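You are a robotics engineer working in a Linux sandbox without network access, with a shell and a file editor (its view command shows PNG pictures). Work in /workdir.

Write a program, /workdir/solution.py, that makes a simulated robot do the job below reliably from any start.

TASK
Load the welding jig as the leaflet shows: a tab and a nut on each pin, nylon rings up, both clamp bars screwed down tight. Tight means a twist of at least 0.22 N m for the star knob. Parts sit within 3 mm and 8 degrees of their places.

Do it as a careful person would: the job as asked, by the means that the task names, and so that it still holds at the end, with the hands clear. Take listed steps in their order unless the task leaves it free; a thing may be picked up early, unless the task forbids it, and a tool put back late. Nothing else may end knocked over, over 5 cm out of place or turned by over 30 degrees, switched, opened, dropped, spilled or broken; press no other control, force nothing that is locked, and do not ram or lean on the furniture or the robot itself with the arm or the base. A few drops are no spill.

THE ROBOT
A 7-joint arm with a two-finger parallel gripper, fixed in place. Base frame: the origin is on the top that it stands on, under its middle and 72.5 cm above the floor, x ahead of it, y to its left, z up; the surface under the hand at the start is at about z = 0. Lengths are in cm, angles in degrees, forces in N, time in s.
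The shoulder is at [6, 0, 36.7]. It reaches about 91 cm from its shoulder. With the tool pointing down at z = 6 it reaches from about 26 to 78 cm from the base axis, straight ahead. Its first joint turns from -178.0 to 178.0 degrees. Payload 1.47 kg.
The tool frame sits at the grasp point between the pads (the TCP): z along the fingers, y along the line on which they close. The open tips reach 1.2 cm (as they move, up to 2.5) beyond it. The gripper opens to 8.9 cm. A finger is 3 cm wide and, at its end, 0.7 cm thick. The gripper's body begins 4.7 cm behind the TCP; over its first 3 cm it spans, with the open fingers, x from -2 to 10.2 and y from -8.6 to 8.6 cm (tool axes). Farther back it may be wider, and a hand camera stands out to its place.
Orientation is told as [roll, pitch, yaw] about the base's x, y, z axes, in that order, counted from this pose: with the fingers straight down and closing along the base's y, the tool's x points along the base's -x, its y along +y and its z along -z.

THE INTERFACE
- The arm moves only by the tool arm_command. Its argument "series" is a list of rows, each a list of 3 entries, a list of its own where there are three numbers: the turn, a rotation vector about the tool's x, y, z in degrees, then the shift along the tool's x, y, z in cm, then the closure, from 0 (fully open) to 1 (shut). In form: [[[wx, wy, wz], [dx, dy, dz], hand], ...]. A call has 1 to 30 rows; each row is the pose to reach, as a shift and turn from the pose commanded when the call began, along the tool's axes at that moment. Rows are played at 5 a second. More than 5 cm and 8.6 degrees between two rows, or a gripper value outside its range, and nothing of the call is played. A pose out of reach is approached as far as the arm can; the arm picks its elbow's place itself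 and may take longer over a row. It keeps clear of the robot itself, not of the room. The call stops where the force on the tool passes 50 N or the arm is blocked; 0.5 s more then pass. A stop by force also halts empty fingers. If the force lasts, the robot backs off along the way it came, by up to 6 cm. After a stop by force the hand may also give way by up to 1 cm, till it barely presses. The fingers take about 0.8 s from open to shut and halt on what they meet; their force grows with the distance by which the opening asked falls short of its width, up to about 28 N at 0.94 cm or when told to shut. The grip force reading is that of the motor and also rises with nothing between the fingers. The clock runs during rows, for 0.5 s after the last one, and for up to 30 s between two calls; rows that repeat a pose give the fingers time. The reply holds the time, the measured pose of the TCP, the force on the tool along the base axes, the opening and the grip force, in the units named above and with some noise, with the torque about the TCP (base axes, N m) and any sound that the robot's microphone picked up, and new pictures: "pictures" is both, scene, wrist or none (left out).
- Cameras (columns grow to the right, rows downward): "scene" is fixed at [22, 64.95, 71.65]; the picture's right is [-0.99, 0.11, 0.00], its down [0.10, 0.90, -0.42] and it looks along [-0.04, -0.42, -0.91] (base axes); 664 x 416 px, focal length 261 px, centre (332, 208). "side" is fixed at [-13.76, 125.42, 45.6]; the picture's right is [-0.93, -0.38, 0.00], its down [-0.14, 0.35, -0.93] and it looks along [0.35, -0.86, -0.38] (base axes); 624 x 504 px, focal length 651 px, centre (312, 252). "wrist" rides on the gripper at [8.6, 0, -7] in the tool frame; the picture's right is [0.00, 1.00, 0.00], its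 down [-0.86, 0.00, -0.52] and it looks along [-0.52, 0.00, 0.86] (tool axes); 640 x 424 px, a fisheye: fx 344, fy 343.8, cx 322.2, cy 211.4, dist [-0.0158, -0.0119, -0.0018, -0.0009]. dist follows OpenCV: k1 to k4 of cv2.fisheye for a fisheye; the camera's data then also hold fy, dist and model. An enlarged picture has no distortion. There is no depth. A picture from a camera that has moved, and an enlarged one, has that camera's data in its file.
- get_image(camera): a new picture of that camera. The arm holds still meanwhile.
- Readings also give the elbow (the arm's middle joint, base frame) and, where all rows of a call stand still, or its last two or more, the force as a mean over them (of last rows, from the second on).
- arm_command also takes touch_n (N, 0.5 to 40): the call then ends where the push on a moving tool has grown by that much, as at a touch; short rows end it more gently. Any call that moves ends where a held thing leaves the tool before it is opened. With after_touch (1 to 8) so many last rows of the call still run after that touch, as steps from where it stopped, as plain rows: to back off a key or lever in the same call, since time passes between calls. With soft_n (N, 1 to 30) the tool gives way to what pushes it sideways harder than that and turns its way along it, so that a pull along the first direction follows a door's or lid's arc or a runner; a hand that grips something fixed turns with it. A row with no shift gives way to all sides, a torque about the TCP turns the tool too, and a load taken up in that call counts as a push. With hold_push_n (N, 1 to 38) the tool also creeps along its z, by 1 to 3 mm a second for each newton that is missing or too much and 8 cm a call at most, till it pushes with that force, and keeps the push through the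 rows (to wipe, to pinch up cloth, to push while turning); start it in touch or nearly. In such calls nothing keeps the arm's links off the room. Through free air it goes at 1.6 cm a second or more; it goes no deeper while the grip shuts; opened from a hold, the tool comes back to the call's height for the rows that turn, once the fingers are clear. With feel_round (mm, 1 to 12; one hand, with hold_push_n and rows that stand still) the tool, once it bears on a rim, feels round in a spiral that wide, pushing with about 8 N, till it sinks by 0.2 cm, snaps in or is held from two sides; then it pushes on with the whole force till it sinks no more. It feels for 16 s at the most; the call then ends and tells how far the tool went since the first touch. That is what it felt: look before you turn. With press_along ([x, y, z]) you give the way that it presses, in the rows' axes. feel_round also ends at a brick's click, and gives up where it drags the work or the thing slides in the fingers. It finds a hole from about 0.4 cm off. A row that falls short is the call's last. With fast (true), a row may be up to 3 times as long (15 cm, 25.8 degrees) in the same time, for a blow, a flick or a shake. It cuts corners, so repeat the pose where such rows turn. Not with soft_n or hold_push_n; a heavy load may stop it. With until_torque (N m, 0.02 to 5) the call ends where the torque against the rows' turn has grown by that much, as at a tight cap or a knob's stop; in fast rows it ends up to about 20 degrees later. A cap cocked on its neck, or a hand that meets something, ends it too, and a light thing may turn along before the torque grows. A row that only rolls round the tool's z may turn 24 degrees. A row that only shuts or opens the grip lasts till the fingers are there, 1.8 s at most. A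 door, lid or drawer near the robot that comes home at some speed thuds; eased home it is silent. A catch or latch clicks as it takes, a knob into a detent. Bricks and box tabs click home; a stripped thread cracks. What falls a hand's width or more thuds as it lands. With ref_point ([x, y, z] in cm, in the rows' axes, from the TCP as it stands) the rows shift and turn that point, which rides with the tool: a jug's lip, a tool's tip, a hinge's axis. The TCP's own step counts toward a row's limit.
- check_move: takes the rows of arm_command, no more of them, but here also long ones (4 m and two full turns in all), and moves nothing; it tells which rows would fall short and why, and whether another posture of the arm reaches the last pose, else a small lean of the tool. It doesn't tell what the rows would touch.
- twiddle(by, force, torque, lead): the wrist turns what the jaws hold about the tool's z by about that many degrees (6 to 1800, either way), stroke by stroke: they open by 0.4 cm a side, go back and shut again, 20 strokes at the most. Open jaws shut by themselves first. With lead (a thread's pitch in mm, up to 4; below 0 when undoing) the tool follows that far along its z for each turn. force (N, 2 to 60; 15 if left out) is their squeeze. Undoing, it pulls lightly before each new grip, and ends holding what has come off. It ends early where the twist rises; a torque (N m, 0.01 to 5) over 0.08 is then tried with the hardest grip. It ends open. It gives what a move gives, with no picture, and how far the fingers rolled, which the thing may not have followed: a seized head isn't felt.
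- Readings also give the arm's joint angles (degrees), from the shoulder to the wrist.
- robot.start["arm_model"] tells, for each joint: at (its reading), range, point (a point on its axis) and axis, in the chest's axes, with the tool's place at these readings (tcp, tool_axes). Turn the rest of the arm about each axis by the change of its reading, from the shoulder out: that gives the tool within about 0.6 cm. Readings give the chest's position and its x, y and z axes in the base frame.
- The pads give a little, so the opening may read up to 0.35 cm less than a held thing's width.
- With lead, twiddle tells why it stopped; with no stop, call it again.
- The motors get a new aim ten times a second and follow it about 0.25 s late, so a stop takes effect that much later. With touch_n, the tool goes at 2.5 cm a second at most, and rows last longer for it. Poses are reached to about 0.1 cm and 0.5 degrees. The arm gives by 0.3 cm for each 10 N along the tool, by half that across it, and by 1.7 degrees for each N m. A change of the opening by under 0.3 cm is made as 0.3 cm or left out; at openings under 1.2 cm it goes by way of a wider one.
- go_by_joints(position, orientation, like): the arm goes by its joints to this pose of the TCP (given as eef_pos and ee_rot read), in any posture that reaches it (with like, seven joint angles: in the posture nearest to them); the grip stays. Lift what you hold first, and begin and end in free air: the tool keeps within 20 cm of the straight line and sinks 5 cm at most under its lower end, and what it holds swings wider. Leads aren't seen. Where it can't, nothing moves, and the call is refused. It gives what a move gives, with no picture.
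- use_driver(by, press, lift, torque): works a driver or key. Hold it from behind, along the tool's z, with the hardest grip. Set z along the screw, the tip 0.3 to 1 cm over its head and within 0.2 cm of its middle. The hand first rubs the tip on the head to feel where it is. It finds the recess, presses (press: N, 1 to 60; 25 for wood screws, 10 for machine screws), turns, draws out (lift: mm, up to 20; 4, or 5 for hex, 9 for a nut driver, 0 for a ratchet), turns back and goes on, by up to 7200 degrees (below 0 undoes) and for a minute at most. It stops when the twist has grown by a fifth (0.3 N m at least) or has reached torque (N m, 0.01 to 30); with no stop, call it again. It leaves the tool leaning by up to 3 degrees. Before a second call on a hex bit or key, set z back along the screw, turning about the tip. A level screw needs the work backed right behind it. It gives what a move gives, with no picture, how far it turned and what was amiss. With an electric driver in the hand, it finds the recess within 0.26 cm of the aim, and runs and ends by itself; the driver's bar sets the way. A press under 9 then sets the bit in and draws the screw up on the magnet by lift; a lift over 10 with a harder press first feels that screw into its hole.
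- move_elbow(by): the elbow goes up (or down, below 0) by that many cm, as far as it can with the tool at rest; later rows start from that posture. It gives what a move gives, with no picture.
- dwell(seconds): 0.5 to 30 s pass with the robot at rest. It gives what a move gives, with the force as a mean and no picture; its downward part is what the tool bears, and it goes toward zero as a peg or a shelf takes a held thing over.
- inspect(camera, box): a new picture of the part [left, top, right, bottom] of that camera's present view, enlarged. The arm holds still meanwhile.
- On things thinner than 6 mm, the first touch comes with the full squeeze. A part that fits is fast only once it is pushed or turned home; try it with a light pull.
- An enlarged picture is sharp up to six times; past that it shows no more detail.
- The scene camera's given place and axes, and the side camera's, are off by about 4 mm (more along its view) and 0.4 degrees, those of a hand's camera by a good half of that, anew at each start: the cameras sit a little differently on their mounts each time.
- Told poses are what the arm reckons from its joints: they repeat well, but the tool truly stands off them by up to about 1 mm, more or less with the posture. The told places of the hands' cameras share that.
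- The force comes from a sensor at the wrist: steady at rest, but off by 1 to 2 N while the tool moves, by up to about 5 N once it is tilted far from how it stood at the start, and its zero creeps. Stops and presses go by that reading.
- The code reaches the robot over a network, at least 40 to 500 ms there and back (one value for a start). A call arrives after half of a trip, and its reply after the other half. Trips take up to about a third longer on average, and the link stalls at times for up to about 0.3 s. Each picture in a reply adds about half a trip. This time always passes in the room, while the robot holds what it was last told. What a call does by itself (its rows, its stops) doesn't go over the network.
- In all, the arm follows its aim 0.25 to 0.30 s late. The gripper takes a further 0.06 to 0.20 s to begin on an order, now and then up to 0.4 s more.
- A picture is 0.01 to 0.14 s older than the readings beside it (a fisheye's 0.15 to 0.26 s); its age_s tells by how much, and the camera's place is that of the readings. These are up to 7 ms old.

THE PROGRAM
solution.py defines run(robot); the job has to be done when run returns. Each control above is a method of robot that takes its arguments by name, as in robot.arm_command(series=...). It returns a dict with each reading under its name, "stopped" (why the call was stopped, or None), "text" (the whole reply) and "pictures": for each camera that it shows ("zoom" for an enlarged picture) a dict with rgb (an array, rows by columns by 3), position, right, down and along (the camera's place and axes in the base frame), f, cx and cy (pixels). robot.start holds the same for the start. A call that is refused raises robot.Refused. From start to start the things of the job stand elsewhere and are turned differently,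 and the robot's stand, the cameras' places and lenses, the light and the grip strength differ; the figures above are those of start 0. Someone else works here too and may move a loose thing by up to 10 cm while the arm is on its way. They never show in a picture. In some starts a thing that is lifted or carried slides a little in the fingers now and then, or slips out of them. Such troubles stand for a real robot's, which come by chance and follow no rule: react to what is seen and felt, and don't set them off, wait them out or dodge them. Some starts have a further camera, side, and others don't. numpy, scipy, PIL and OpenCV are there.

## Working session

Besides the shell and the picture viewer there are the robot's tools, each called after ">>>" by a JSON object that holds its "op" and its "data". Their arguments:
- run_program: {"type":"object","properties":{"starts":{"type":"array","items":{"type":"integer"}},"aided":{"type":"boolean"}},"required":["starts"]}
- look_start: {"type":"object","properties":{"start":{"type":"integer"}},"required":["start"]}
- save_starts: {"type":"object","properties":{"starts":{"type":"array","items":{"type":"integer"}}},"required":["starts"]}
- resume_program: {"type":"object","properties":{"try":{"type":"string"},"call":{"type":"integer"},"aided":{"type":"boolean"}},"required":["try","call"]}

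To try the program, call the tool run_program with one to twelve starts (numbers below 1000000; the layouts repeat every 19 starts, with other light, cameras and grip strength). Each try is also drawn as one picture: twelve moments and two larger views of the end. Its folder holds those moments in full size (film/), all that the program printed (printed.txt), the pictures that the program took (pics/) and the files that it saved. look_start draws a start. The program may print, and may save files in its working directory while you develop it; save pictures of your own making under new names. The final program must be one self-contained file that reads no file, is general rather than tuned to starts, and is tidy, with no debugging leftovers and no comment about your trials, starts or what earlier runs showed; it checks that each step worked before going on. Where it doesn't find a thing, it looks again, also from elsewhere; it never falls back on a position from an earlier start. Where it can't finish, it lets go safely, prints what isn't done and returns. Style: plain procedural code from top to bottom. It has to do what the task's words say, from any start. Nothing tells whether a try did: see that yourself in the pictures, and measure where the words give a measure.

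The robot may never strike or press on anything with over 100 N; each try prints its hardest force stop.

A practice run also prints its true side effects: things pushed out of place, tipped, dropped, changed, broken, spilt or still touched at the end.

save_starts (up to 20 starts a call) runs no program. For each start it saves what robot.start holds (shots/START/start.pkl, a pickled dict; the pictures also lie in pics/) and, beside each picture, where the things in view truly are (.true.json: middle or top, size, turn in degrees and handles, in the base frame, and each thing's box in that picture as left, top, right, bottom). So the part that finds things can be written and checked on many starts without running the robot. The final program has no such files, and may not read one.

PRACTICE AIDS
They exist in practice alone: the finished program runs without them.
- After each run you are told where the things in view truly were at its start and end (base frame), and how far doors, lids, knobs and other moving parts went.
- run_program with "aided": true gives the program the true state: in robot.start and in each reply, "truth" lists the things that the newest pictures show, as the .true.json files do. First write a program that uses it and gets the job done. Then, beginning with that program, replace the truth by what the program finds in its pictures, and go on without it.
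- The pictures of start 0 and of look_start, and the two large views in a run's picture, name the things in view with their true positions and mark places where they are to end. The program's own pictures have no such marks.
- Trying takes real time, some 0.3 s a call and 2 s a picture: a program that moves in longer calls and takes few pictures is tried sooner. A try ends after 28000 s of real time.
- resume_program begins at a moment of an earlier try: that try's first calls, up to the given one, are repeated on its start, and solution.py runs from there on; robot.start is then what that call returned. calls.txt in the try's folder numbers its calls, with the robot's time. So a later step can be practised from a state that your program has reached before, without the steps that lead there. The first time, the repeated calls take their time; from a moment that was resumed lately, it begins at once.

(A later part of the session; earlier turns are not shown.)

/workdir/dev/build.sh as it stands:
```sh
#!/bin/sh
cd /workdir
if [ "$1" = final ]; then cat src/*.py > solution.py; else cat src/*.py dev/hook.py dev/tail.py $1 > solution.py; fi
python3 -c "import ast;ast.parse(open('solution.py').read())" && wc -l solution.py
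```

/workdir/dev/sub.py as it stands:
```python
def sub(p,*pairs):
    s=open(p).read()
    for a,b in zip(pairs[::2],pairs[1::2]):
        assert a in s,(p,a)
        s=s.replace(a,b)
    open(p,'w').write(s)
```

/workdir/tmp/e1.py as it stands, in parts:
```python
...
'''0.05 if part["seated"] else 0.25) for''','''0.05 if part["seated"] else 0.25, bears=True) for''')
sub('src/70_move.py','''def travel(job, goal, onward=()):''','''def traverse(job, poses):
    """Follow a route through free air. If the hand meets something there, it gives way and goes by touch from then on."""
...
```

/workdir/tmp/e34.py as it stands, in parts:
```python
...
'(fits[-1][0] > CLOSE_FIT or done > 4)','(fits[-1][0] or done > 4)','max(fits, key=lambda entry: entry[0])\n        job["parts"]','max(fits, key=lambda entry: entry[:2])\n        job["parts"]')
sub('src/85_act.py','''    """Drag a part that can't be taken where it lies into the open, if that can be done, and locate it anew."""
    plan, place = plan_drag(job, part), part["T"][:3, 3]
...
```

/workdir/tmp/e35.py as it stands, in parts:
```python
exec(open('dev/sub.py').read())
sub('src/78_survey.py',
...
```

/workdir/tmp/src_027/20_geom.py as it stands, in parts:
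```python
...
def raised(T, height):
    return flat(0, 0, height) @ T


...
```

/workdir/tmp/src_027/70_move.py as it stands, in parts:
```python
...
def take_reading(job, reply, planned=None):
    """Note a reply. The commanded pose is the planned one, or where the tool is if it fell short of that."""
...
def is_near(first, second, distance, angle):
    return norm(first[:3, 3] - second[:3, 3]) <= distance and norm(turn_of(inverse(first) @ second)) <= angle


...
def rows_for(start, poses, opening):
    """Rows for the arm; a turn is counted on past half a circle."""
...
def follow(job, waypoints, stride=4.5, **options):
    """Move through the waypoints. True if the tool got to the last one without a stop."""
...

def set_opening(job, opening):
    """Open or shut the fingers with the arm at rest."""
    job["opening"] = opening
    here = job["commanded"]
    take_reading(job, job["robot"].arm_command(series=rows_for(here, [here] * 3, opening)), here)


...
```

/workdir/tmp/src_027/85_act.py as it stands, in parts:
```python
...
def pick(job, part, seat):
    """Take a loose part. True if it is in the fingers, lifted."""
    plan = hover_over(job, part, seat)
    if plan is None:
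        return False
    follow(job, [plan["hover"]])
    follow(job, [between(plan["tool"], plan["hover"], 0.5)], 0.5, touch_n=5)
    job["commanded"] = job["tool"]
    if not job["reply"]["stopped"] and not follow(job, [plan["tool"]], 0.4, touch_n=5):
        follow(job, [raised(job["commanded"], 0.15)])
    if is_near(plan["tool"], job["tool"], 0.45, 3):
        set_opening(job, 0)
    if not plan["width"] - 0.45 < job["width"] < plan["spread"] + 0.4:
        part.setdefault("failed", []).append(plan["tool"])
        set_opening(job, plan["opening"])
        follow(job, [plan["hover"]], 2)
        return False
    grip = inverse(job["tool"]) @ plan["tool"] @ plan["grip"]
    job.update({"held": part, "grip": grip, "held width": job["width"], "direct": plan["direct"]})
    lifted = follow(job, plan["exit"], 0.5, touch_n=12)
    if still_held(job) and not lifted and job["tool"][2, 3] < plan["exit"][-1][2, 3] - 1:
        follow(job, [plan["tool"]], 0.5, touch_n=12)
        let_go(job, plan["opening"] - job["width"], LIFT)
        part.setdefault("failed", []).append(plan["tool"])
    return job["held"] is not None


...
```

```bash
cd /workdir; cat src/75_jig.py src/78_survey.py src/80_plan.py
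```

```text
# ---------------------------------------------------------------- the jig and the hand camera

def fit_rough_jig(view, rough):
    """The jig's pose near a rough one, whichever way round it stands, and the quality of the fit."""
    starts = [rough @ flat(0, 0, 0, flip + yaw) for flip in (0, 180) for yaw in np.arange(-15, 16, 1.5)]
    likely = search(view, JIG, starts, grid((1, 0, 0), (0, 1, 0), 3.5, 0.25), 0.2, keep=6)
    return max((fit([view], JIG, T, [1, 1, 0.4, 0, 0, 3], 0.6) for T in likely), key=lambda entry: entry[1], default=(rough, 0))


def find_jig(job):
    """Spot the jig in the scene camera, else by a sweep of the hand camera, and confirm it from above."""
    for angle in (None, 0, 40, 80, 120, -40, -80, -120):
        if angle is None:
            view = make_view(job["robot"].start["pictures"]["scene"])
        elif look_at(job, 48 * heading(angle), 42, SAFE_HEIGHT):
            view = photograph(job)
        else:
            continue
        score, rough = spot_jig(view)
        if score > 0.1 and look_at(job, rough[:3, 3], 40, SAFE_HEIGHT):
            jig, quality = fit_rough_jig(photograph(job, rough[:3, 3], 22), rough)
            if quality > 0.45:
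                job["jig"] = flat(*jig[:2, 3], 0, bearing(jig[:3, 0]))
                return True
    return False


def find_leaflet(job):
    """Find the leaflet behind the jig, and keep clear of it and of what is behind it. True if it was found."""
    jig = job["jig"]
    for x, y in ((0, 4), (0, 16), (-14, 16), (14, 16), (0, -8)):
        if not look_at(job, apply(jig, (x, y, 0)), 40, SAFE_HEIGHT):
            continue
        T, quality = fit_leaflet(photograph(job), jig)
        if quality > 0.45:
            job["leaflet"] = flat(*T[:2, 3], 0, bearing(T[:3, 0]))
            steeper = np.vstack([solid(rectangle(-21.5, 21.5, 0, 20), 0, 27.2), (0, -0.88, 0.475, 0)])
            wall = np.array([(0, -1.0, 0, -apply(inverse(jig) @ job["leaflet"], (0, 24, 0))[1])])
            job["fixed"] += [obstacle(moved_solid(job["leaflet"], steeper), 0.35), obstacle(moved_solid(jig, wall), 0)]
            return True
    return False


def calibrate(job):
    """Look at the jig closely from several sides; settle its pose and how the camera sits on the hand."""
    jig, matches = job["jig"], []
    for twist, x in ((-130, -7), (-45, 7), (45, -7), (130, 7)):
        target = apply(jig, (x, 0, PAD_TOP))
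        if not look_at(job, target, 19, twists=[twist]):
            continue
        view = photograph(job, target, 9)
        for likely in search(view, JIG, [jig], grid((1, 0, 0), (0, 1, 0), 1.5, 0.08), 0.08):
            seen, quality = fit([view], JIG, likely, [0.5, 0.5, 0.5, 0.5, 0.5, 1], 0.3)
            if quality > 0.45:
                matches.append((view, *match_edges(view, JIG, seen, 3)))
    if len(matches) < 2:
        return False

    def misses(v):
        error = pose(v[3:6], v[6:])
        return edge_misses([(dict(view, T=view["told"] @ error), *rest) for view, *rest in matches], jig @ flat(v[0], v[1], 0, v[2]))

    values, weights = np.zeros(9), 0.03 * np.concatenate([match[4] for match in matches])
    for scale in (60, 20, 8, 5):
        values = solve(misses, weights, values, [1, 1, 2] + [0.25] * 6, scale)
    job["jig"], job["mount error"] = jig @ flat(values[0], values[1], 0, values[2]), pose(values[3:6], values[6:])
    return np.median(np.abs(misses(values))) < 4


# ---------------------------------------------------------------- keeping track of the parts

def missing(job, kind):
    return NEEDED[kind] - sum(part["kind"] == kind for part in job["parts"])


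def over_jig(job, T):
    x, y, _ = apply(inverse(job["jig"]), T[:3, 3])
    return abs(x) < PLATE[0] and PLATE[1] < y < PLATE[2]


def candidates(job, view, kind):
    """Poses beside the jig at which this picture seems to show a part that isn't known yet, the best first."""
    eye = view["T"][:3, 3]
    places = likely_places(view, kind, raised(RESTS[kind][0], RISER_TOP if kind == "tab" else 0), eye, min(40, 1.1 * eye[2]))
    for score, T in sorted(places, key=lambda place: -place[0])[:40]:
        known = with_blocks(job, view)
        if over_jig(job, T) or hidden(T[None, :3, 3], eye, known["blocks"], -0.2)[0] or not has_colour_of(view, kind, T):
            continue
        T, quality = fit([known], SHAPES[kind], T, [0.5, 0.5, 0, 0, 0, 8], 0.3)
        if score + quality > 0.9:
            yield T


def look_again(job, part):
    """Refine a loose part's pose from an enlarged picture, unless it is mostly hidden. False if it isn't there."""
    kind, T = part["kind"], part["T"]
    view = with_blocks(job, photograph(job, T[:3, 3], norm(HALF_SIZE[kind]) + 1.5), part)
    if "quality" in part and len(seen_edges(view, SHAPES[kind], T)) < 0.6 * len(facing_edges(SHAPES[kind], T, view["T"][:3, 3])):
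        return True
    turns = np.arange(-30, 30, 5) if SYMMETRY[kind] == 60 else np.arange(-12, 13, 1.5)
    T, quality = fit_part(view, kind, [nudged(T, np.r_[0, 0, 0, 0, 0, turn], np.eye(3)) for turn in turns], 1.1)
    good = quality > min(GOOD_FIT, 0.7 * part.get("quality", 1))
    if good:
        part["T"] = T
    return good


def note_parts(job, view):
    """Add the missing parts that this picture shows, lying as they were laid out, to the known ones."""
    for kind in NEEDED:
        for T in itertools.islice(candidates(job, view, kind), missing(job, kind) and missing(job, kind) + 2):
            part = {"kind": kind, "T": T, "seated": False}
            if missing(job, kind) and look_again(job, part):
                job["parts"].append(part)


def fade_known(job, view):
    """The view with the edges of all known things faded, so that what is new stands out."""
    view = with_blocks(job, view)
    known = np.zeros(view["rgb"].shape[:2], np.float32)
    things = [(JIG_OUTLINE, job["jig"]), (BOARD, job["board"])] + [(SHAPES[part["kind"]], part["T"]) for part in job["parts"]]
    for shape, T in things:
        radius = round(0.13 * pixels_per_cm(view, T[:3, 3]))
        for pixel in project(view, apply(T, seen_edges(view, shape, T)[:, :3])):
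            cv2.circle(known, np.round(pixel).astype(int).tolist(), radius, 1, -1)
    novelty = 1 - 0.7 * known
    return dict(view, novelty=novelty, field=view["field"] * novelty[..., None])


def lies_level(kind, T, tolerance):
    """True if a part leans as it would on a level surface."""
    return any(abs(off_upright(kind, T) - lean_of(rest)) < tolerance for rest in RESTS[kind])


def could_lie(job, kind, T, slack):
    """True if a part could stay at this pose, on the bench or borne by jig, board or parts, and is no known or oft-missed one."""
    others = [obstacle(planes, 0) for part in job["parts"] for planes in solids_of(part)]
    known = any(is_near(T, part["T"], 1.4, 180) for part in job["parts"] if part["kind"] == kind)
    if known or clearance(T[None, :3, 3], others) < 0.5 - slack or sum(is_near(T, other, 1.4, 180) for other in job["misses"]) >= 3:
        return False
    points, things = apply(T, SHAPES[kind]["edges"][::2, :3]), surroundings(job)
    props = [dict(thing, margin=0) for thing in things if thing["bears"]]
    resting = points[:, 2].min() < slack and lies_level(kind, T, 24 * slack)
    return (resting or clearance(points, props) < slack + 0.2) and clearance(points, [dict(thing, margin=0) for thing in things]) > -slack


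def locate(job, kind, views, centre, extent):
    """Fits of a part that lies in any way near the centre, as (quality, pose), the best first."""
    fits, each = [], max(4, round(60 / extent ** 1.3))
    for any_lean in (False, True):
        starts = []
        for T in likely_poses(views, kind, centre, extent, any_lean)[:600]:
            slants = [T[:3, 2] @ other[:3, 2] for other in starts if is_near(T, other, 1.5, 180)]
            if len(starts) < 30 and len(slants) < each and sum(slant > 0.97 for slant in slants) < 2 and could_lie(job, kind, T, 1.3):
                starts.append(T)
        for start in starts:
            T, quality = fit(views, SHAPES[kind], start, [0.5, 0.5, 0.5, 12, 12, 12], 0.4)
            if could_lie(job, kind, T, 0.5) and sum(has_colour_of(view, kind, T) for view in views) > len(views) / 2:
                fits.append((quality, T))
        if any(quality > 0.68 for quality, _ in fits):
            break
    return sorted(fits, key=lambda entry: -entry[0])


def settled(kind, T):
    """A measured pose made exactly level, and put on the surface under it, where it nearly is."""
    for axis in (T[:3, 2], T[:3, 1]):
        if abs(axis[2]) > 0.99:
            T = nudged(T, np.r_[0, 0, 0, np.degrees(np.cross(axis, (0, 0, np.sign(axis[2]))))], np.eye(3))
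    underside = apply(T, SHAPES[kind]["edges"][:, :3])[:, 2].min()
    gap = min(np.array([0, BOARD_TOP, PLATE_TOP, RISER_TOP, PAD_TOP, PAD_TOP + 0.6]) - underside, key=abs)
    return raised(T, gap) if abs(gap) < 0.25 else T


def search_spot(job, kind, centre, extent, turn):
    """Look at a spot from three sides for a part that may lie in any way. Returns the fits, the best first."""
    centre, views = np.r_[centre[:2], max(2.0, centre[2])], []
    for twists in ((0, 20, -20), (110, 80, 50, 30), (-110, -80, -50, -30)):
        if any(look_at(job, centre, distance + 1.2 * extent, 10, np.add(twists, turn), slanted=True) for distance in (14, 20, 27, 36)):
            views.append(fade_known(job, photograph(job, centre, extent + 3)))
    return locate(job, kind, views, centre, extent) if len(views) > 1 else []


def search_areas(job, near):
    """Where to look for a part that was last near a place, as (centre, extent): there first, then ever farther off."""
    on_jig = [(apply(job["jig"], (x, 0, 0)), 6) for x in (-12, 0, 12)]
    on_bench = [(spot, 11) for spot in near + grid(job["jig"][:3, 0], job["jig"][:3, 1], 80, 16)
                if (job["bench"][:, :3] @ spot < job["bench"][:, 3] + 8).all() and norm(spot - near) > 1]
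    return [(near, 4), (near, 11)] + sorted(on_jig + on_bench, key=lambda area: norm(area[0] - near))


def close_fits(job, kind, near, turn):
    """Go through the search areas, checking each likely spot from close by if possible. Yields (areas done, quality, pose)."""
    checked = []
    for done, (centre, extent) in enumerate(search_areas(job, np.r_[near[:2], 0])):
        likely = []
        for quality, T in search_spot(job, kind, centre, extent, turn):
            passed_over = likely if quality > CLOSE_FIT else likely + checked
            if quality > FAINT_FIT and all(norm((T - other)[:2, 3]) > 2 for _, other in passed_over):
                likely.append((quality, T))
        for quality, T in likely[:4]:
            checked.append((quality, T))
            closer = search_spot(job, kind, T[:3, 3], 2, turn)
            if closer or quality > SURE_FIT:
                yield (done, *closer[0]) if closer else (done, quality, T)


def seek_part(job, kind, near, turn=0):
    """Search for a missing part; a turn gives other views. True if it was found.

    A weak fit that leans is believed only once the nearby areas have shown nothing better.
    """
    job["opening"] = FULL_OPENING
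    fits = []
    for done, quality, T in close_fits(job, kind, near, turn):
        if quality > CLOSE_FIT:
            fits.append((quality > SURE_FIT or lies_level(kind, T, 8), quality, T))
        if fits and (fits[-1][0] or done > 4):
            break
    if fits:
        _, quality, T = max(fits, key=lambda entry: entry[:2])
        job["parts"].append({"kind": kind, "T": settled(kind, T), "seated": False, "quality": quality})
    return bool(fits)


def place_board(tabs):
    """The board's pose from the tabs that lie on it."""
    turn = flat(0, 0, 0, bearing(sum(heading(2 * bearing(T[:3, 0])) for T in tabs)) / 2)
    spots = apply(inverse(turn), [T[:3, 3] for T in tabs])
    return turn @ flat(*(spots.min(0) + spots.max(0))[:2] / 2)


def survey(job):
    """From high above, find the parts, the board and the cartons. True if the board was found."""
    jig, views = job["jig"], []
    for x, y in ((0, 4), (30, 10), (-30, 10), (0, 16), (30, -10), (-30, -10), (48, 4), (0, -14), (-14, 16), (14, 16)):
        if len(views) >= 3 and not any(missing(job, kind) for kind in NEEDED):
            break
        if look_at(job, apply(jig, (x, y, 0)), 40, SAFE_HEIGHT):
            views.append(photograph(job))
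            note_parts(job, views[-1])
    tabs = [part["T"] for part in job["parts"] if part["kind"] == "tab"]
    if len(tabs) < 3:
        return False
    job["board"] = place_board(tabs)
    job["fixed"] += [obstacle(moved_solid(job["board"], planes), 0.05, bears=True) for planes in BOARD["solids"]]
    job["fixed"] += [obstacle(planes, 0.9) for planes in find_cartons(views, jig, tabs)]
    standing = [part["T"][:3, 3] for part in job["parts"]] + [apply(job["leaflet"], (x, 0, 0)) for x in (-21, 21)]
    job["bench"] = solid(hull_of(standing + [apply(jig, (x, -14, 0)) for x in (-17, 17)]), -1, 9)
    return True


# ---------------------------------------------------------------- planning grasps

def off_upright(kind, T):
    """How far a part leans; tabs and bars are the same either way up."""
    return min(lean_of(T), 180 - lean_of(T)) if SYMMETRY[kind] == 180 else lean_of(T)


def closing_ways(kind, T):
    """The point at which to take a part, and the ways to close on it there: (direction, width, extra cost)."""
    sizes, axes, height = 2 * np.array(HALF_SIZE[kind]), T[:3, :3], 0
    if kind == "knob":
        height, width = (HUB_HEIGHT, HUB_WIDTH) if lean_of(T) > 150 else (STAR_HEIGHT, sizes[0])
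        ways = [(axes @ heading(bearing(axes[2]) + turn), width, 0) for turn in range(0, 180, 15)]
    elif kind == "nut":
        ways = [(axes @ heading(turn + 30 * i), sizes[i], 35 * (1 - i)) for turn in (0, 60, 120) for i in (0, 1)]
        ways.append((axes[:, 2], sizes[2], 0))
    else:
        ways = [(axes[:, i], sizes[i], 0) for i in range(3) if sizes[i] < FULL_OPENING]
    return apply(T, (0, 0, height)), [way for way in ways if abs(way[0][2]) < 0.72]


def grasp_pose(point, azimuth, width, depth, tilt=0, roll=0):
    """The tool's pose that has the point on its pads and the leading corner of the fingers this deep below it."""
    sine, cosine = abs(np.sin(np.radians(tilt))), np.cos(np.radians(tilt))
    inset = min(1.5, max(depth, 0.3) / (2 * sine + 1e-9))
    on_pads = (np.sign(tilt) * (inset - 1.5), 0, finger_reach(width) - (depth - inset * sine) / cosine)
    return hand_pose(point, azimuth, tilt, roll) @ pose(-np.array(on_pads))


def grasps(job, kind, T):
    """Ways to take a part, the plainest first. Fingers that close askew or rolled turn the part as they meet it."""
    middle, closings = closing_ways(kind, T)
    outward, twist_now = bearing(middle - SHOULDER), twist_of(job["commanded"])
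    ways = []
    for (direction, width, extra), side in itertools.product(closings, (-90, 90)):
        azimuth = bearing(direction) + side
        slope = np.sign(side) * -np.degrees(np.arcsin(direction[2]))
        along, length = heading(azimuth), 1.2
        if SYMMETRY[kind] == 180:
            axis = np.abs(along @ T[:3, :3]).argmax()
            along, length = T[:3, axis], HALF_SIZE[kind][axis]
        twist = wrap(azimuth - outward)
        for tilt in TILTS:
            cost = extra + abs(tilt) + abs(slope) + 0.06 * (abs(twist) + abs(twist - twist_now))
            if off_upright(kind, T) > 25:
                cost += 4 * max(6, best_set_down(kind, inverse(hand_pose(middle, azimuth, tilt, slope)) @ T)[1])
            rolls = {*ROLLS[kind], -round(slope)} if abs(slope) < 30 else ROLLS[kind]
            for skew, roll, offset, depth in itertools.product(SKEWS[kind], rolls, OFFSETS[kind], DEPTHS[kind]):
                if abs(offset) < length - 0.4:
                    total = cost + 3 * abs(skew) + 5 * abs(roll) + 15 * abs(offset) + 20 * (DEPTHS[kind][0] - depth)
                    ways.append((total, middle + offset * along, azimuth, width, depth, tilt, slope, skew, roll))
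    for cost, point, azimuth, width, depth, tilt, slope, skew, roll in sorted(ways, key=lambda way: way[0]):
        spread = width + (0.3 if kind == "nut" and skew else 3.2 * abs(np.tan(np.radians(skew))))
        yield {"tool": grasp_pose(point, azimuth + skew, width, depth, tilt, slope + roll), "cost": cost, "width": width,
               "grip": inverse(grasp_pose(point, azimuth, width, depth, tilt, slope)) @ T, "square": abs(roll) < 4,
               "spread": spread + 2 * HALF_SIZE[kind][2] * abs(np.sin(np.radians(roll)))}


def way_in(job, tool, widths, obstacles):
    """A pose above the grasp from which the hand can go straight in, or None."""
    if room_at(job, tool, widths, obstacles) < 0:
        return None
    back = -tool[:3, 2] / max(0.75, -tool[2, 2])
    for direction in (np.array([0, 0, 1]), back)[::1 if lean_of(tool) > 158 else -1]:
        if all(room_at(job, pose(share * LIFT * direction) @ tool, widths, obstacles) >= 0 for share in (1, 0.6, 0.3)):
            return pose(LIFT * direction) @ tool
    return None


def way_out(job, kind, T, grasp, obstacles):
    """Waypoints that bring the grasped part into free air, if need be from under something; or None."""
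    tool, points = grasp["tool"], part_points(kind, T)
    tight = min(0, clearance(points, obstacles)) - 0.03
    rise = (grasp["hover"] - tool)[:3, 3]
    slides = [distance * heading(bearing(tool[:3, 1]) + turn) + (0, 0, 0.1) for distance in (1, 3, 5) for turn in (90, -90, 0, 180)]
    for slide, lift in [(0 * rise, rise), (0 * rise, np.array([0, 0, LIFT]))] + [(slide, rise) for slide in slides]:
        shifts = np.vstack([np.linspace(0 * slide, slide, 4)[1:], np.linspace(slide, slide + lift, 9)[1:]])
        if (all(clearance(points + shift, obstacles) >= tight for shift in shifts) and clearance(points + shifts[-1], obstacles) >= 0
                and all(room_at(job, pose(shift) @ tool, [grasp["width"]], obstacles) >= 0 for shift in shifts[[2, 4, -1]])):
            return [pose(slide) @ tool, pose(slide + lift) @ tool]
    return None


def seating_height(kind):
    """How far above its seat a part is held to be clear of the pin or stud."""
    top = PIN_TOP if kind in ("tab", "nut") else STUD_TOP
    return top + HALF_SIZE[kind][2] - SEAT_HEIGHT[kind]


def plan_seating(job, kind, grip, width, seat, obstacles, start):
    """The way round in which a part with this grip can best be put on its seat, or None."""
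    upright = np.eye(4) if lean_of(start @ grip) < 90 or SYMMETRY[kind] != 180 else pose(turn=(180, 0, 0))
    options = []
    for yaw in range(0, 360, 20 if kind == "knob" else SYMMETRY[kind]):
        T = seat @ flat(0, 0, 0, yaw) @ upright
        tool = T @ inverse(grip)
        twist = twist_of(tool)
        options.append((0.1 * (abs(twist - twist_of(start)) + abs(twist)) + strain(job, tool), yaw, T, tool))
    for _, _, T, tool in sorted(options):
        if (room_at(job, tool, (width, width + 0.7), obstacles) >= 0
                and room_at(job, raised(tool, seating_height(kind) + 2), [width + 0.7], obstacles) >= 0):
            return T
    return None


def best_set_down(kind, grip):
    """The tilt and roll of the hand that bring a held part nearest to upright, and the lean that is left.

    A nut or knob that can't be brought near upright is laid squarely on its side, which counts as a lean of 50.
    """
    tilt, roll = np.radians(SET_DOWN_TURNS).T
    up = np.column_stack([np.sin(tilt) * np.cos(roll), -np.sin(roll), -np.cos(tilt) * np.cos(roll)]) @ grip[:3, :3]
    leans = np.degrees(np.arccos(np.clip(np.abs(up[:, 2]) if SYMMETRY[kind] == 180 else up[:, 2], -1, 1)))
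    if SYMMETRY[kind] == 60:
        sideways = np.abs(up @ np.array([heading(turn) for turn in (30, 90, 150)]).T).max(1)
        leans = np.where(leans < 50, leans, 50 + np.degrees(np.arccos(sideways.clip(0, 1))))
    return SET_DOWN_TURNS[leans.argmin()], leans.min()


def plan_grasp(job, part, seat, limit=HOPELESS_COST):
    """The best clear grasp that costs less than the limit, counting what it takes to seat the part; or None."""
    kind, T = part["kind"], part["T"]
    obstacles = surroundings(job, part)
    best = None
    for grasp in grasps(job, kind, T):
        tool = grasp["tool"]
        if grasp["cost"] >= limit:
            break
        if any(is_near(tool, other, 0.7, 7) for other in part.get("failed", [])):
            continue
        for spare in (1.6, 0.8):
            grasp["opening"] = grasp["spread"] + spare
            grasp["hover"] = way_in(job, tool, (grasp["opening"], grasp["width"]), obstacles)
            if grasp["hover"] is not None:
                break
        grasp["exit"] = None if grasp["hover"] is None else way_out(job, kind, T, grasp, obstacles)
        if grasp["exit"] is None:
            continue
        goal = plan_seating(job, kind, grasp["grip"], grasp["width"], seat, obstacles, tool) if grasp["square"] else None
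        grasp["direct"] = goal is not None
        grasp["cost"] += 0.5 * strain(job, tool) + (strain(job, goal @ inverse(grasp["grip"])) if grasp["direct"] else REGRASP_COST)
        if grasp["cost"] < limit and attainable(job, tool) and attainable(job, grasp["hover"]):
            best, limit = grasp, grasp["cost"]
    return best


def free_places(job, seat):
    """Tool poses that stand the held part on free spots of the bench, the roomy and near ones first."""
    kind, grip, obstacles = job["held"]["kind"], job["grip"], surroundings(job)
    widths = (job["width"], job["width"] + 1.5)
    things = [thing for thing in obstacles if len(thing["planes"]) > 1]
    turns = best_set_down(kind, grip)[0]
    spots = [spot for spot in job["jig"][:3, 3] + grid(job["jig"][:3, 0], job["jig"][:3, 1], 45, 2.5)
             if (job["bench"][:, :3] @ spot < job["bench"][:, 3]).all() and 27 < norm((spot - SHOULDER)[:2]) < 64]
    space = [clearance(spot + np.array([(0, 0, 0.5), (0, 0, 8)]), things) - HALF_SIZE[kind][1] for spot in spots]
    cost = [norm(spot - job["tool"][:3, 3]) + norm(spot - seat[:3, 3]) - 12 * min(room, 6) for spot, room in zip(spots, space)]
    for spot in [spots[i] for i in np.argsort(cost) if space[i] > 1.5]:
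        for twist in (0, 45, -45, 90, -90):
            tool = hand_pose((0, 0, 0), bearing(spot - SHOULDER) + twist, *turns)
            points = np.vstack([part_points(kind, tool @ grip)] + [apply(tool, hand_points(round(width, 1))) for width in widths])
            tool[:3, 3] = spot - (*(tool @ grip)[:2, 3], points[:, 2].min())
            passed = (raised(tool, 0.2), raised(tool, LIFT), tool @ pose((0, 0, -DRAW_BACK)))
            if clearance(part_points(kind, tool @ grip), things) >= 1.5 and all(room_at(job, T, widths, obstacles) >= 0 for T in passed):
                yield tool


def set_down_places(job, seat):
    """Tool poses that put the held part on the bench, first those from which it can be taken to its seat."""
    part, grip = job["held"], job["grip"]
    places = list(itertools.islice(free_places(job, seat), 16))
    for tool in places if best_set_down(part["kind"], grip)[1] < 30 else []:
        T = tool @ grip
        lying = {"kind": part["kind"], "T": flat(*T[:2, 3], 0, bearing(T[:3, 0])) @ RESTS[part["kind"]][0]}
        if (plan_grasp(job, lying, seat, 50) or {}).get("direct"):
            yield tool
    yield from places


def plan_drag(job, part):
    """A pose with the shut fingertips on top of a part, and a shift toward more room and easier reach; or None."""
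    obstacles, points = surroundings(job, part), part_points(part["kind"], part["T"])
    beneath = np.r_[part["T"][:2, 3], points[:, 2].min() - 0.3][None]
    things = [thing for thing in obstacles if thing["planes"][:, :2].any() and clearance(beneath, [dict(thing, margin=0)]) > 0]
    face, tight = points[points[:, 2] > points[:, 2].max() - 0.05], min(0, clearance(points, things)) - 0.03
    middle, nearest = face.mean(0), face[norm(face - SHOULDER).argmin()]

    def gain(shift):
        distance = norm((middle + shift - SHOULDER)[:2])
        return min(clearance(points + shift, things), 5) - abs(distance - np.clip(distance, *EASY_REACH))

    shifts = [DRAG * heading(angle) for angle in range(0, 360, 20)]
    shifts = [shift for shift in shifts if all(clearance(points + share * shift, things) >= tight for share in (0.1, 0.3, 0.6, 1))]
    for top, shift in itertools.product((middle, 0.3 * middle + 0.7 * nearest), sorted(shifts, key=gain, reverse=True)[:5]):
        for tilt, twist in itertools.product((0, 15, -15, 30, -28, 45, 58), (0, 30, -30, 60, -60, 90, -90, 120, -120)):
            tool = grasp_pose(top, bearing(top - SHOULDER) + twist, 0, 0, tilt)
            if all(room_at(job, raised(T, height), [0], obstacles) >= 0 for T in (tool, pose(shift) @ tool) for height in (0, LIFT)):
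                return tool, shift
    return None
```

```bash
cd /workdir; ls runs | tail -12; sed -n 268,278p runs/028_start23/calls.txt | cut -c1-260; echo; sed -n 516,527p runs/028_start31/calls.txt | cut -c1-260; cat dev/hook.py dev/tail.py | head -120; cat dev/resume.py; cat dev/odd.sh
```

```text
026_start53
027_start11
027_start30
027_start49
027_start52
028_start20
028_start22
028_start23
028_start27
028_start31
028_start33
029_start20
268 572.2 s arm_command
269 572.5 s inspect
270 573.4 s check_move
271 573.7 s check_move
272 575.0 s arm_command
273 576.7 s arm_command
274 578.9 s arm_command
275 580.2 s arm_command
276 581.7 s arm_command
277 583.2 s arm_command
278 583.7 s check_move

516 976.7 s check_move
517 976.7 s check_move
518 977.4 s check_move
519 977.5 s check_move
520 978.5 s arm_command
521 980.3 s arm_command
522 982.4 s arm_command
523 983.6 s arm_command
524 986.5 s arm_command
525 986.6 s check_move
526 992.4 s arm_command
527 992.5 s inspect


# ---- development hooks
import pickle as _pk, time as _tm
np.set_printoptions(precision=2, suppress=True, linewidth=200)
_D = {'n': 0, 'depth': 0}
def log(*a):
    with open('log.txt', 'a') as f: print('  ' * _D['depth'] + ' '.join(str(x) for x in a), file=f)
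def _p(T):
    return '[%.2f %.2f %.2f | az %.1f lean %.1f]' % (*T[:3, 3], bearing(T[:3, 0]), min(lean_of(T), 180 - lean_of(T)) if T[2,2]<-0.3 else lean_of(T))
def _s(x):
    if isinstance(x, np.ndarray) and x.shape == (4, 4): return _p(x)
    if isinstance(x, dict):
        if 'robot' in x: return ''
        if 'rgb' in x: return 'view%s' % x.get('id', '')
        if 'kind' in x and 'T' in x: return '<%s %s>' % (x['kind'], _p(x['T']))
        if 'edges' in x: return 'shape'
        return '{' + ', '.join('%s: %s' % (k, _s(v)) for k, v in x.items()) + '}'
    if isinstance(x, (list, tuple)): return '(' + ', '.join(_s(y) for y in x[:5]) + (' ..%d' % len(x) if len(x) > 5 else '') + ')'
    if isinstance(x, (float, np.floating)): return '%.2f' % x
    if isinstance(x, np.ndarray) and x.size > 12: return 'array%s' % (x.shape,)
    return str(x)
def _trace(name, enter=False):
    f = globals().get(name)
    if f is None: return
    def g(*a, **k):
        args = ' '.join(_s(x) for x in a if _s(x)) + ''.join(' %s=%s' % (n, _s(v)) for n, v in k.items())
        t = _tm.process_time()
        if enter:
            log('>', name, args); _D['depth'] += 1
        try: r = f(*a, **k)
        finally:
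            if enter: _D['depth'] -= 1
        t = _tm.process_time() - t
        log('<' if enter else '-', name, '' if enter else args, '=>', _s(r), '(%.1fs)' % t if t > 1 else '')
        return r
    globals()[name] = g
_KNOWN = {'stops so far', 'mean force', "joints allow a turn about the tool's z of", 'clock','eef_pos','ee_rot','ft_force','torque','width','gripper_force','joint angles','elbow','chest position','chest axes','stopped','text','pictures','truth','arm_model'}
_take = take_reading
def take_reading(job, reply, planned=None):
    r = _take(job, reply, planned); _D['job'] = job
    log('.', 't%.0f' % reply['clock'], _p(job['tool']), 'w%.2f' % reply['width'], 'F', reply['ft_force'], 'M', reply['torque'], 'J', [int(j) for j in reply['joint angles']], reply.get('stopped') or '',
        'g%.0f' % reply['gripper_force'], *['KEY %s: %s' % (k, str(v)[:100]) for k, v in reply.items() if k not in _KNOWN])
    return r
_photo = photograph
def photograph(job, *a, **k):
    v = _photo(job, *a, **k); _D['n'] += 1; v['id'] = _D['n']
    _pk.dump({k: x for k, x in v.items() if k != 'rgb'} | {'png': cv2.imencode('.jpg', v['rgb'][..., ::-1], [cv2.IMWRITE_JPEG_QUALITY, 97])[1], 'tool': job['tool'], 'width': job['width'], 'jig': job['jig']}, open('v%03d.pkl' % v['id'], 'wb'))
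    log('* view%d' % v['id'], 'f%.0f' % v['f'][0])
    return v

class _Spy:
    def __init__(self, robot): self.r = robot
    def __getattr__(self, n):
        f = getattr(self.r, n)
        if n != 'check_move': return f
        def g(**k):
            try: r = f(**k)
            except self.r.Refused as e:
                log('! check refused', str(e)[:200]); raise
            if 'fall short' in r['text']: log('! check', len(k['series']), r['text'][:260].replace('\n', ' '))
            return r
        return g
for _n in ('find_jig','survey','calibrate','straighten_arm','fill','pick','put_on_seat','set_down','tighten','lower_on_seat','home_in','lose','seek_part','search_spot','travel','look_at','find_leaflet','dislodge','screw_down','check_seated'): _trace(_n,True)
for _n in ('locate','plan_grasp','look_again','check_grip','jig_correction','seen_on_seat','turn_knob','find_cartons','plan_drag','place_board','fit_leaflet','fit_part','still_held'): _trace(_n)
_run = run
def run(robot):
    try: _run(_Spy(robot))
    finally:
        j = _D.get('job')
        if j:
            _pk.dump({k: v for k, v in j.items() if k not in ('robot', 'reply', 'lens')}, open('job.pkl', 'wb'))
            print('clock', j['reply']['clock'], 'views', _D['n'])
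_cg = check_grip
def check_grip(job):
    g = job['grip']; r = _cg(job); d = inverse(g) @ job['grip']; log('  grip change', (job['grip'] - g)[:3, 3], g[:3, :3] @ turn_of(d)); return r
# python3 dev/resume.py RUN 'python code for load_jig body' > tmp/x.py
import sys,pickle,zlib,base64
job=pickle.load(open(f'runs/{sys.argv[1]}/job.pkl','rb'))
exec(open('dev/lib.py').read())
if len(sys.argv)>3: exec(sys.argv[3])
print("import base64,zlib\ndef start_job(robot):\n    job=_pk.loads(zlib.decompress(base64.b64decode(%r)))"%base64.b64encode(zlib.compress(pickle.dumps(job))).decode())
print("""    job['robot']=robot
    take_reading(job, robot.dwell(seconds=0.5)); job['opening']=job['width']
    job['lens']=make_view(robot.get_image(camera='wrist')['pictures']['wrist'])
    return job
def load_jig(job):""")
print('\n'.join('    '+l for l in sys.argv[2].split('\n')))
#!/bin/sh
# unusual events in the logs of a batch
for d in runs/$1_*; do echo "== $d"; grep -n "> lose\|> set_down\|> dislodge\|pick  => False\|put_on_seat  => False\|check_grip  => False\|check_seated.*=> False\|seen_on_seat.*=> False\|no room\|screw_down  => False\|straighten_arm  => False\|seek_part  =>\|blocked\|passed 50\|over 50\|INJECTED" $d/log.txt | sed -E 's/^([0-9]+): */\1 /; s/\| az [-0-9.]+ //g; s/ F \[.*J \[[^]]*\]//' | cut -c1-${W:-70} | head -${N:-14} | tr '\n' ';'; echo; done
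```

```bash
cd /workdir; for s in 23 31; do n=$(grep -n "passed 50\|over 50\|force" runs/028_start$s/log.txt | grep -v "touch" | head -1 | cut -d: -f1); echo "== $s line $n"; sed -n "$((n-7)),$((n+3))p" runs/028_start$s/log.txt | cut -c1-420; done
```

```text
== 23 line 148
    - jig_correction [46.38 -24.52 3.10 | az -90.1 lean 0.0] => [0.03 -0.03 0.03 | az 0.0 lean 0.0] 
    > lower_on_seat [46.42 -24.49 3.13 | az 89.9 lean 0.0]
      > home_in [46.48 -24.57 4.91 | az -89.9 lean 0.8] (3.10, 2.80, 2.55)
        . t109 [46.48 -24.62 8.04 | az -89.8 lean 0.7] w4.00 F [-0.1, 0.0, -1.0] M [0.01, -0.01, 0.0] J [-68, 34, 35, 124, -36, 32, 83]  g23
        . t110 [46.43 -24.54 7.67 | az -89.8 lean 0.7] w4.00 F [-0.2, 0.2, -0.9] M [-0.03, -0.03, 0.0] J [-67, 34, 34, 124, -36, 31, 84]  g23
        . t111 [46.54 -24.54 7.53 | az -90.3 lean 0.9] w4.00 F [-0.2, 0.3, -1.0] M [-0.04, -0.02, 0.01] J [-68, 34, 34, 124, -36, 31, 84]  g23
      < home_in  => 0.07 
      . t117 [46.50 -24.60 4.90 | az -89.8 lean 0.7] w4.00 F [-0.6, 0.3, 0.7] M [-0.09, -0.05, 0.01] J [-64, 38, 30, 123, -39, 28, 86] stopped in row 24: the force on the tool changed by as much as was asked; the commanded pose now lies on the row's line, as far along as the tool got g23 KEY stopped in row 24: the force on the tool changed by as much as was asked; the commanded pose now lies on the row's line
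    < lower_on_seat  => -0.01 
    . t119 [46.51 -24.60 4.89 | az -89.8 lean 0.7] w4.64 F [-0.2, 0.1, 0.1] M [-0.02, -0.03, 0.01] J [-64, 38, 30, 123, -39, 28, 86]  g0
    . t121 [46.40 -24.61 9.60 | az -89.8 lean 0.7] w4.64 F [-0.1, 0.0, 0.2] M [0.0, -0.02, 0.0] J [-68, 31, 35, 125, -32, 33, 81]  g0
== 31 line 147
    - jig_correction [57.34 29.84 3.10 | az -45.0 lean 0.0] => [-0.02 -0.09 -0.06 | az 0.0 lean 0.0] 
    > lower_on_seat [57.28 29.80 3.04 | az 135.0 lean 0.0]
      > home_in [57.28 29.67 4.84 | az -45.2 lean 1.2] (3.10, 2.80, 2.55)
        . t83 [57.21 29.67 7.99 | az -45.3 lean 1.1] w4.00 F [0.2, -0.2, -1.0] M [0.03, 0.03, -0.01] J [34, 43, -5, 97, 7, 39, 70]  g27
        . t84 [57.34 29.74 7.53 | az -45.4 lean 1.6] w4.00 F [0.1, -0.4, -1.2] M [0.06, 0.02, 0.0] J [34, 44, -5, 96, 7, 39, 69]  g28
        . t85 [57.28 29.62 7.38 | az -44.8 lean 1.0] w4.00 F [-0.1, -0.4, -1.0] M [0.04, -0.01, 0.01] J [34, 44, -5, 96, 7, 39, 69]  g28
      < home_in  => 0.05 
      . t90 [57.31 29.66 4.92 | az -45.3 lean 0.9] w4.00 F [0.7, -1.0, 0.3] M [-0.06, 0.04, -0.01] J [34, 47, -5, 95, 7, 37, 70] stopped in row 24: the force on the tool changed by as much as was asked; the commanded pose now lies on the row's line, as far along as the tool got g28 KEY stopped in row 24: the force on the tool changed by as much as was asked; the commanded pose now lies on the row's line
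    < lower_on_seat  => 0.08 
    . t92 [57.25 29.58 4.91 | az -45.3 lean 1.4] w4.65 F [0.3, -0.1, -0.3] M [0.01, 0.05, 0.01] J [33, 47, -4, 95, 8, 37, 69]  g0
    . t94 [57.24 29.64 9.65 | az -45.3 lean 1.4] w4.65 F [0.2, -0.4, -0.2] M [0.06, 0.03, 0.0] J [34, 41, -5, 97, 7, 41, 70]  g0
```

```bash
cd /workdir; for s in 23 31; do grep -n "stopped" runs/028_start$s/log.txt | grep -v "as much as was asked" | cut -c1-330 | head -5; done; echo; grep -n " t57[5-9] \| t58[0-3] " runs/028_start23/log.txt | cut -c1-260; echo;  grep -n " t97[8-9] \| t98[0-9] " runs/028_start31/log.txt | cut -c1-260
```

```text
584:    . t579 [22.48 -16.93 3.31 | az 2.4 lean 0.3] w2.36 F [-0.1, 0.8, 0.9] M [-0.05, -0.04, 0.01] J [-43, 17, -3, 171, -4, -9, -44] stopped in row 6: the force on the tool passed its limit at 62 N (the readings are from after the stop); the commanded pose is now the measured one g0 KEY stopped in row 6: the force on the tool 
622:      . t622 [46.47 -24.46 5.98 | az -1.0 lean 1.3] w1.64 F [-0.2, 0.6, 0.1] M [-0.1, -0.02, 0.0] J [-41, 30, 8, 127, -9, 21, -23] stopped in row 15: it sank and bears again, or is held from two sides; the commanded pose is now the measured one g23 KEY the tool went since the first touch: [-0.14, 0.03, -0.01] KEY stopped in 
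1070:      . t1134 [21.45 -24.54 5.96 | az -58.8 lean 0.2] w1.64 F [0.1, 0.6, -0.1] M [-0.06, -0.04, 0.01] J [-54, 12, -1, 163, 6, 4, -4] stopped in row 15: it sank and bears again, or is held from two sides; the commanded pose is now the measured one g23 KEY the tool went since the first touch: [-0.07, 0.0, -0.03] KEY stopped i
439:      . t330 [57.26 29.58 6.01 | az -15.5 lean 1.8] w1.63 F [-0.1, -0.7, 0.7] M [0.12, -0.01, 0.0] J [37, 45, -8, 98, 10, 34, 38] stopped in row 15: it sank and bears again, or is held from two sides; the commanded pose is now the measured one g28 KEY the tool went since the first touch: [-0.15, -0.07, -0.06] KEY stopped in 
485:      . t361 [51.63 24.09 6.00 | az 44.3 lean 1.0] w1.63 F [-0.1, -0.9, 0.6] M [0.08, -0.01, 0.01] J [31, 35, -3, 117, 5, 26, -20] stopped in row 14: it sank and bears again, or is held from two sides; the commanded pose is now the measured one g28 KEY the tool went since the first touch: [-0.17, -0.09, -1.39] KEY stopped in
1031:      . t931 [39.47 11.92 5.96 | az -16.2 lean 1.8] w1.63 F [0.0, 0.5, 0.8] M [-0.02, -0.02, 0.01] J [17, 18, 2, 152, -1, 7, 36] stopped in row 15: it sank and bears again, or is held from two sides; the commanded pose is now the measured one g28 KEY the tool went since the first touch: [-0.09, -0.07, -0.08] KEY stopped in 
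1101:    . t984 [19.16 -6.13 3.60 | az -55.0 lean 34.9] w1.79 F [0.3, 0.0, 0.5] M [-0.04, -0.03, -0.02] J [-20, 20, -11, 161, 28, 35, -6] stopped in row 2: the force on the tool passed its limit at 50 N (the readings are from after the stop); the commanded pose is now the measured one g28 KEY stopped in row 2: the force on the t
1122:      . t1004 [44.14 13.63 6.99 | az 44.9 lean 34.7] w1.79 F [-0.5, -0.3, -2.1] M [0.04, -0.08, 0.04] J [17, 39, 8, 108, -17, 67, -7] stopped in row 15: it sank and bears again, or is held from two sides; the commanded pose is now the measured one g28 KEY the tool went since the first touch: [-0.06, -0.23, -2.48] KEY stoppe

582:    . t575 [22.45 -16.90 6.89 | az 2.3 lean 0.2] w2.40 F [-0.2, 0.5, -0.1] M [-0.07, -0.03, 0.01] J [-46, 3, 0, 174, -4, 1, -44]  g0
583:    . t577 [22.40 -16.91 4.92 | az 2.3 lean 0.2] w2.40 F [-0.2, 0.4, -0.3] M [-0.05, -0.03, 0.0] J [-44, 11, -2, 173, -5, -4, -44]  g0
584:    . t579 [22.48 -16.93 3.31 | az 2.4 lean 0.3] w2.36 F [-0.1, 0.8, 0.9] M [-0.05, -0.04, 0.01] J [-43, 17, -3, 171, -4, -9, -44] stopped in row 6: the force on the tool passed its limit at 62 N (the readings are from after the stop); the commanded pose i
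585:    . t580 [22.48 -16.94 3.43 | az 2.4 lean 0.2] w2.40 F [-0.2, 0.6, -0.3] M [-0.07, -0.05, 0.0] J [-43, 17, -3, 171, -4, -9, -44]  g0
586:    . t582 [22.47 -16.94 3.42 | az 2.4 lean 0.2] w2.40 F [-0.2, 0.5, -0.2] M [-0.07, -0.03, 0.0] J [-43, 17, -3, 171, -4, -9, -44]  g0
587:    . t583 [22.36 -16.88 6.92 | az 2.4 lean 0.3] w2.40 F [0.0, 0.4, -0.2] M [-0.06, 0.0, 0.0] J [-46, 3, -1, 174, -5, 1, -44]  g0

1098:    . t978 [20.83 -8.37 7.56 | az -54.3 lean 34.9] w4.28 F [0.0, 0.7, 0.6] M [-0.1, -0.05, -0.01] J [-19, 11, -17, 158, 18, 45, 0]  g0
1099:    . t980 [19.94 -7.20 5.41 | az -54.3 lean 35.0] w4.28 F [-0.2, 0.0, 0.6] M [-0.02, -0.07, -0.05] J [-19, 16, -14, 160, 23, 40, -3]  g0
1100:    . t982 [19.08 -6.02 3.43 | az -54.7 lean 35.0] w4.28 F [0.0, 0.1, 0.7] M [-0.05, -0.05, -0.03] J [-20, 20, -11, 161, 29, 35, -7]  g0
1101:    . t984 [19.16 -6.13 3.60 | az -55.0 lean 34.9] w1.79 F [0.3, 0.0, 0.5] M [-0.04, -0.03, -0.02] J [-20, 20, -11, 161, 28, 35, -6] stopped in row 2: the force on the tool passed its limit at 50 N (the readings are from after the stop); the commanded pos
1102:    . t986 [20.67 -8.32 7.37 | az -54.5 lean 34.9] w1.79 F [-0.4, 0.0, -1.3] M [-0.03, -0.11, -0.08] J [-19, 11, -17, 159, 18, 45, 0]  g28
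```

```bash
cd /workdir; rm -rf tmp/src_029; cp -r src tmp/src_029; python3 - <<'E'
exec(open('dev/sub.py').read())
sub('src/70_move.py','''def set_opening(job, opening):
    """Open or shut the fingers with the arm at rest."""
    job["opening"] = opening
    here = job["commanded"]
    take_reading(job, job["robot"].arm_command(series=rows_for(here, [here] * 3, opening)), here)
''','''def set_opening(job, opening, steps=()):
    """Open or shut the fingers with the arm at rest, by way of the given steps."""
    job["opening"] = opening
    here = job["commanded"]
    rows = [rows_for(here, [here], now)[0] for now in [*steps] + [opening] * 3]
    take_reading(job, job["robot"].arm_command(series=rows), here)
''')
sub('src/85_act.py','''not follow(job, [plan["tool"]], 0.4, touch_n=5):
        follow(job, [raised(job["commanded"], 0.15)])
    if is_near(plan["tool"], job["tool"], 0.45, 3):
        set_opening(job, 0)
''','''not follow(job, [plan["tool"]], 0.2, touch_n=5):
        follow(job, [raised(job["commanded"], 0.15)])
    if is_near(plan["tool"], job["tool"], 0.45, 3):
        set_opening(job, 0, np.arange(plan["spread"], max(plan["width"], 1.2) + 0.1, -0.35))
''')
E
sed -n 1090,1097p runs/028_start31/log.txt | cut -c1-420; sed -n 575,582p runs/028_start23/log.txt | cut -c1-420
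```

```text
    - plan_grasp <bar [18.82 -5.50 0.70 | az 97.7 lean 0.0]> [43.93 13.56 4.10 | az -135.0 lean 0.0] => {tool: [19.02 -5.79 3.36 | az -54.3 lean 35.0], cost: 127.10, width: 1.80, grip: [1.24 0.00 2.38 | az 180.0 lean 35.0], square: True, spread: 3.50, opening: 4.30, hover: [20.65 -8.06 7.36 | az -54.3 lean 35.0], exit: ([19.02 -5.79 3.36 | az -54.3 lean 35.0], [20.65 -8.06 7.36 | az -54.3 lean 35.0]), direct: True} (
    > travel [20.65 -8.06 7.36 | az -54.3 lean 35.0] ([19.02 -5.79 3.36 | az -54.3 lean 35.0], [19.02 -5.79 3.36 | az -54.3 lean 35.0], [20.65 -8.06 7.36 | az -54.3 lean 35.0])
      . t975 [20.67 -8.17 7.54 | az -54.3 lean 34.9] w4.28 F [-0.4, 0.5, 0.7] M [-0.09, -0.11, -0.04] J [-19, 11, -17, 159, 18, 45, 0]  g0
    < travel  => True 
    * view124 f610
    - fit_part view124 bar ([18.82 -5.50 0.70 | az 85.7 lean 0.0], [18.82 -5.50 0.70 | az 87.2 lean 0.0], [18.82 -5.50 0.70 | az 88.7 lean 0.0], [18.82 -5.50 0.70 | az 90.2 lean 0.0], [18.82 -5.50 0.70 | az 91.7 lean 0.0] ..17) 1.10 => ([18.87 -5.73 0.70 | az 97.6 lean 0.0], 0.81) 
    - look_again <bar [18.82 -5.50 0.70 | az 97.7 lean 0.0]> => True 
    - plan_grasp <bar [18.87 -5.73 0.70 | az 97.6 lean 0.0]> [43.93 13.56 4.10 | az -135.0 lean 0.0] => {tool: [19.07 -6.01 3.36 | az -54.4 lean 35.0], cost: 125.19, width: 1.80, grip: [1.24 0.00 2.38 | az -180.0 lean 35.0], square: True, spread: 3.50, opening: 4.30, hover: [20.70 -8.29 7.36 | az -54.4 lean 35.0], exit: ([19.07 -6.01 3.36 | az -54.4 lean 35.0], [20.70 -8.29 7.36 | az -54.4 lean 35.0]), direct: True} 
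    > travel [22.34 -16.94 6.90 | az 3.1 lean 0.0] ([22.34 -16.94 2.90 | az 3.1 lean 0.0], [22.34 -16.94 2.90 | az 3.1 lean 0.0], [22.34 -16.94 6.90 | az 3.1 lean 0.0])
      . t572 [22.36 -16.99 6.89 | az 3.1 lean 0.2] w2.40 F [-0.2, 0.4, -0.1] M [-0.05, -0.04, 0.0] J [-47, 3, 0, 174, -4, 1, -45]  g0
    < travel  => True 
    * view66 f1728
    - fit_part view66 nut ([22.34 -16.94 0.60 | az 33.1 lean 0.0], [22.34 -16.94 0.60 | az 38.1 lean 0.0], [22.34 -16.94 0.60 | az 43.1 lean 0.0], [22.34 -16.94 0.60 | az 48.1 lean 0.0], [22.34 -16.94 0.60 | az 53.1 lean 0.0] ..12) 1.10 => ([22.40 -16.90 0.60 | az 62.4 lean 0.0], 0.79) 
    - look_again <nut [22.34 -16.94 0.60 | az 63.1 lean 0.0]> => True 
    - plan_grasp <nut [22.40 -16.90 0.60 | az 62.4 lean 0.0]> [46.38 -24.52 4.00 | az 179.9 lean 0.0] => {tool: [22.40 -16.90 2.90 | az 2.4 lean 0.0], cost: 16.05, width: 1.64, grip: [0.00 0.00 2.30 | az -60.0 lean 0.0], square: True, spread: 1.64, opening: 2.44, hover: [22.40 -16.90 6.90 | az 2.4 lean 0.0], exit: ([22.40 -16.90 2.90 | az 2.4 lean 0.0], [22.40 -16.90 6.90 | az 2.4 lean 0.0]), direct: True} 
    . t575 [22.45 -16.90 6.89 | az 2.3 lean 0.2] w2.40 F [-0.2, 0.5, -0.1] M [-0.07, -0.03, 0.01] J [-46, 3, 0, 174, -4, 1, -44]  g0
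```

```bash
cd /workdir; python3 dev/resume.py 028_start31 "set_opening(job, 0, np.arange(3.5, 1.9, -0.35))
print(job['reply']['stopped'], job['width'], job['reply']['ft_force'])
follow(job, [raised(job['commanded'], 4)], 0.5, touch_n=12)
print(job['width'])
follow(job, [raised(job['commanded'], -3.9)], 0.5, touch_n=5)
set_opening(job, 3)" > tmp/x.py; dev/build.sh tmp/x.py
```

```text
1878 solution.py
```

>>> {"op": "resume_program", "data": {"try": "028_start31", "call": 522, "aided": true}}

```text
start 31: the program ran to its end; ended at 995 s after 7 calls; force stops 0; side effects: none; picture: runs/030_start31/film.png
truly, at the start (base frame, cm): strap tab middle [65.0, 46.2, 2.3], turned -27.0 degrees; nylon insert nut middle [35.2, 20.4, 0.6], turned -33.0 degrees; strap tab middle [73.1, 41.8, 2.3], turned -32.0 degrees; nylon insert nut middle [36.7, -15.4, 0.6], turned 14.0 degrees; strap tab middle [61.2, 39.2, 2.3], turned -30.0 degrees; nylon insert nut middle [40.6, -17.5, 0.6], turned -82.0 degrees; strap tab middle [69.2, 34.8, 2.3], turned -26.0 degrees; nylon insert nut middle [32.4, 6.8, 0.6], turned 123.0 degrees; clamp bar middle [18.8, -5.8, 0.7], turned -82.0 degrees; clamp bar middle [26.9, 1.1, 0.7], turned 136.0 degrees; star knob middle [58.8, 11.8, 1.4], turned 36.0 degrees; star knob middle [35.7, 0.0, 1.4], turned 175.0 degrees; leaflet middle [70.3, 1.7, 13.3], turned -141.0 degrees; carton of torch cups middle [42.8, -32.9, 4.5], turned -139.0 degrees
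truly, at the end (base frame, cm): strap tab middle [51.6, 24.1, 3.1], turned -45.0 degrees; nylon insert nut middle [57.2, 29.7, 4.0], turned -16.0 degrees; strap tab middle [45.3, 17.7, 3.1], turned -45.0 degrees; nylon insert nut middle [39.6, 12.0, 4.0], turned 104.0 degrees; strap tab middle [57.2, 29.7, 3.1], turned -45.0 degrees; nylon insert nut middle [45.2, 17.6, 4.0], turned -15.0 degrees; strap tab middle [39.6, 12.0, 3.1], turned -45.0 degrees; nylon insert nut middle [51.6, 24.1, 4.0], turned 164.0 degrees; clamp bar middle [19.0, -5.8, 0.7], turned -55.0 degrees; clamp bar middle [55.9, 25.5, 4.1], turned -135.0 degrees; star knob middle [58.8, 11.8, 1.4], turned 36.0 degrees; star knob middle [35.7, 0.0, 1.4], turned 175.0 degrees; carton of torch cups middle [42.8, -32.9, 4.5], turned -139.0 degrees
stopped in row 5: the held thing left the tool; the commanded pose is now the measured one 1.84 [0.4, 0.5, 0.9]
1.79
The jig is loaded and both knobs are tight.
clock 995.4 views 0
```

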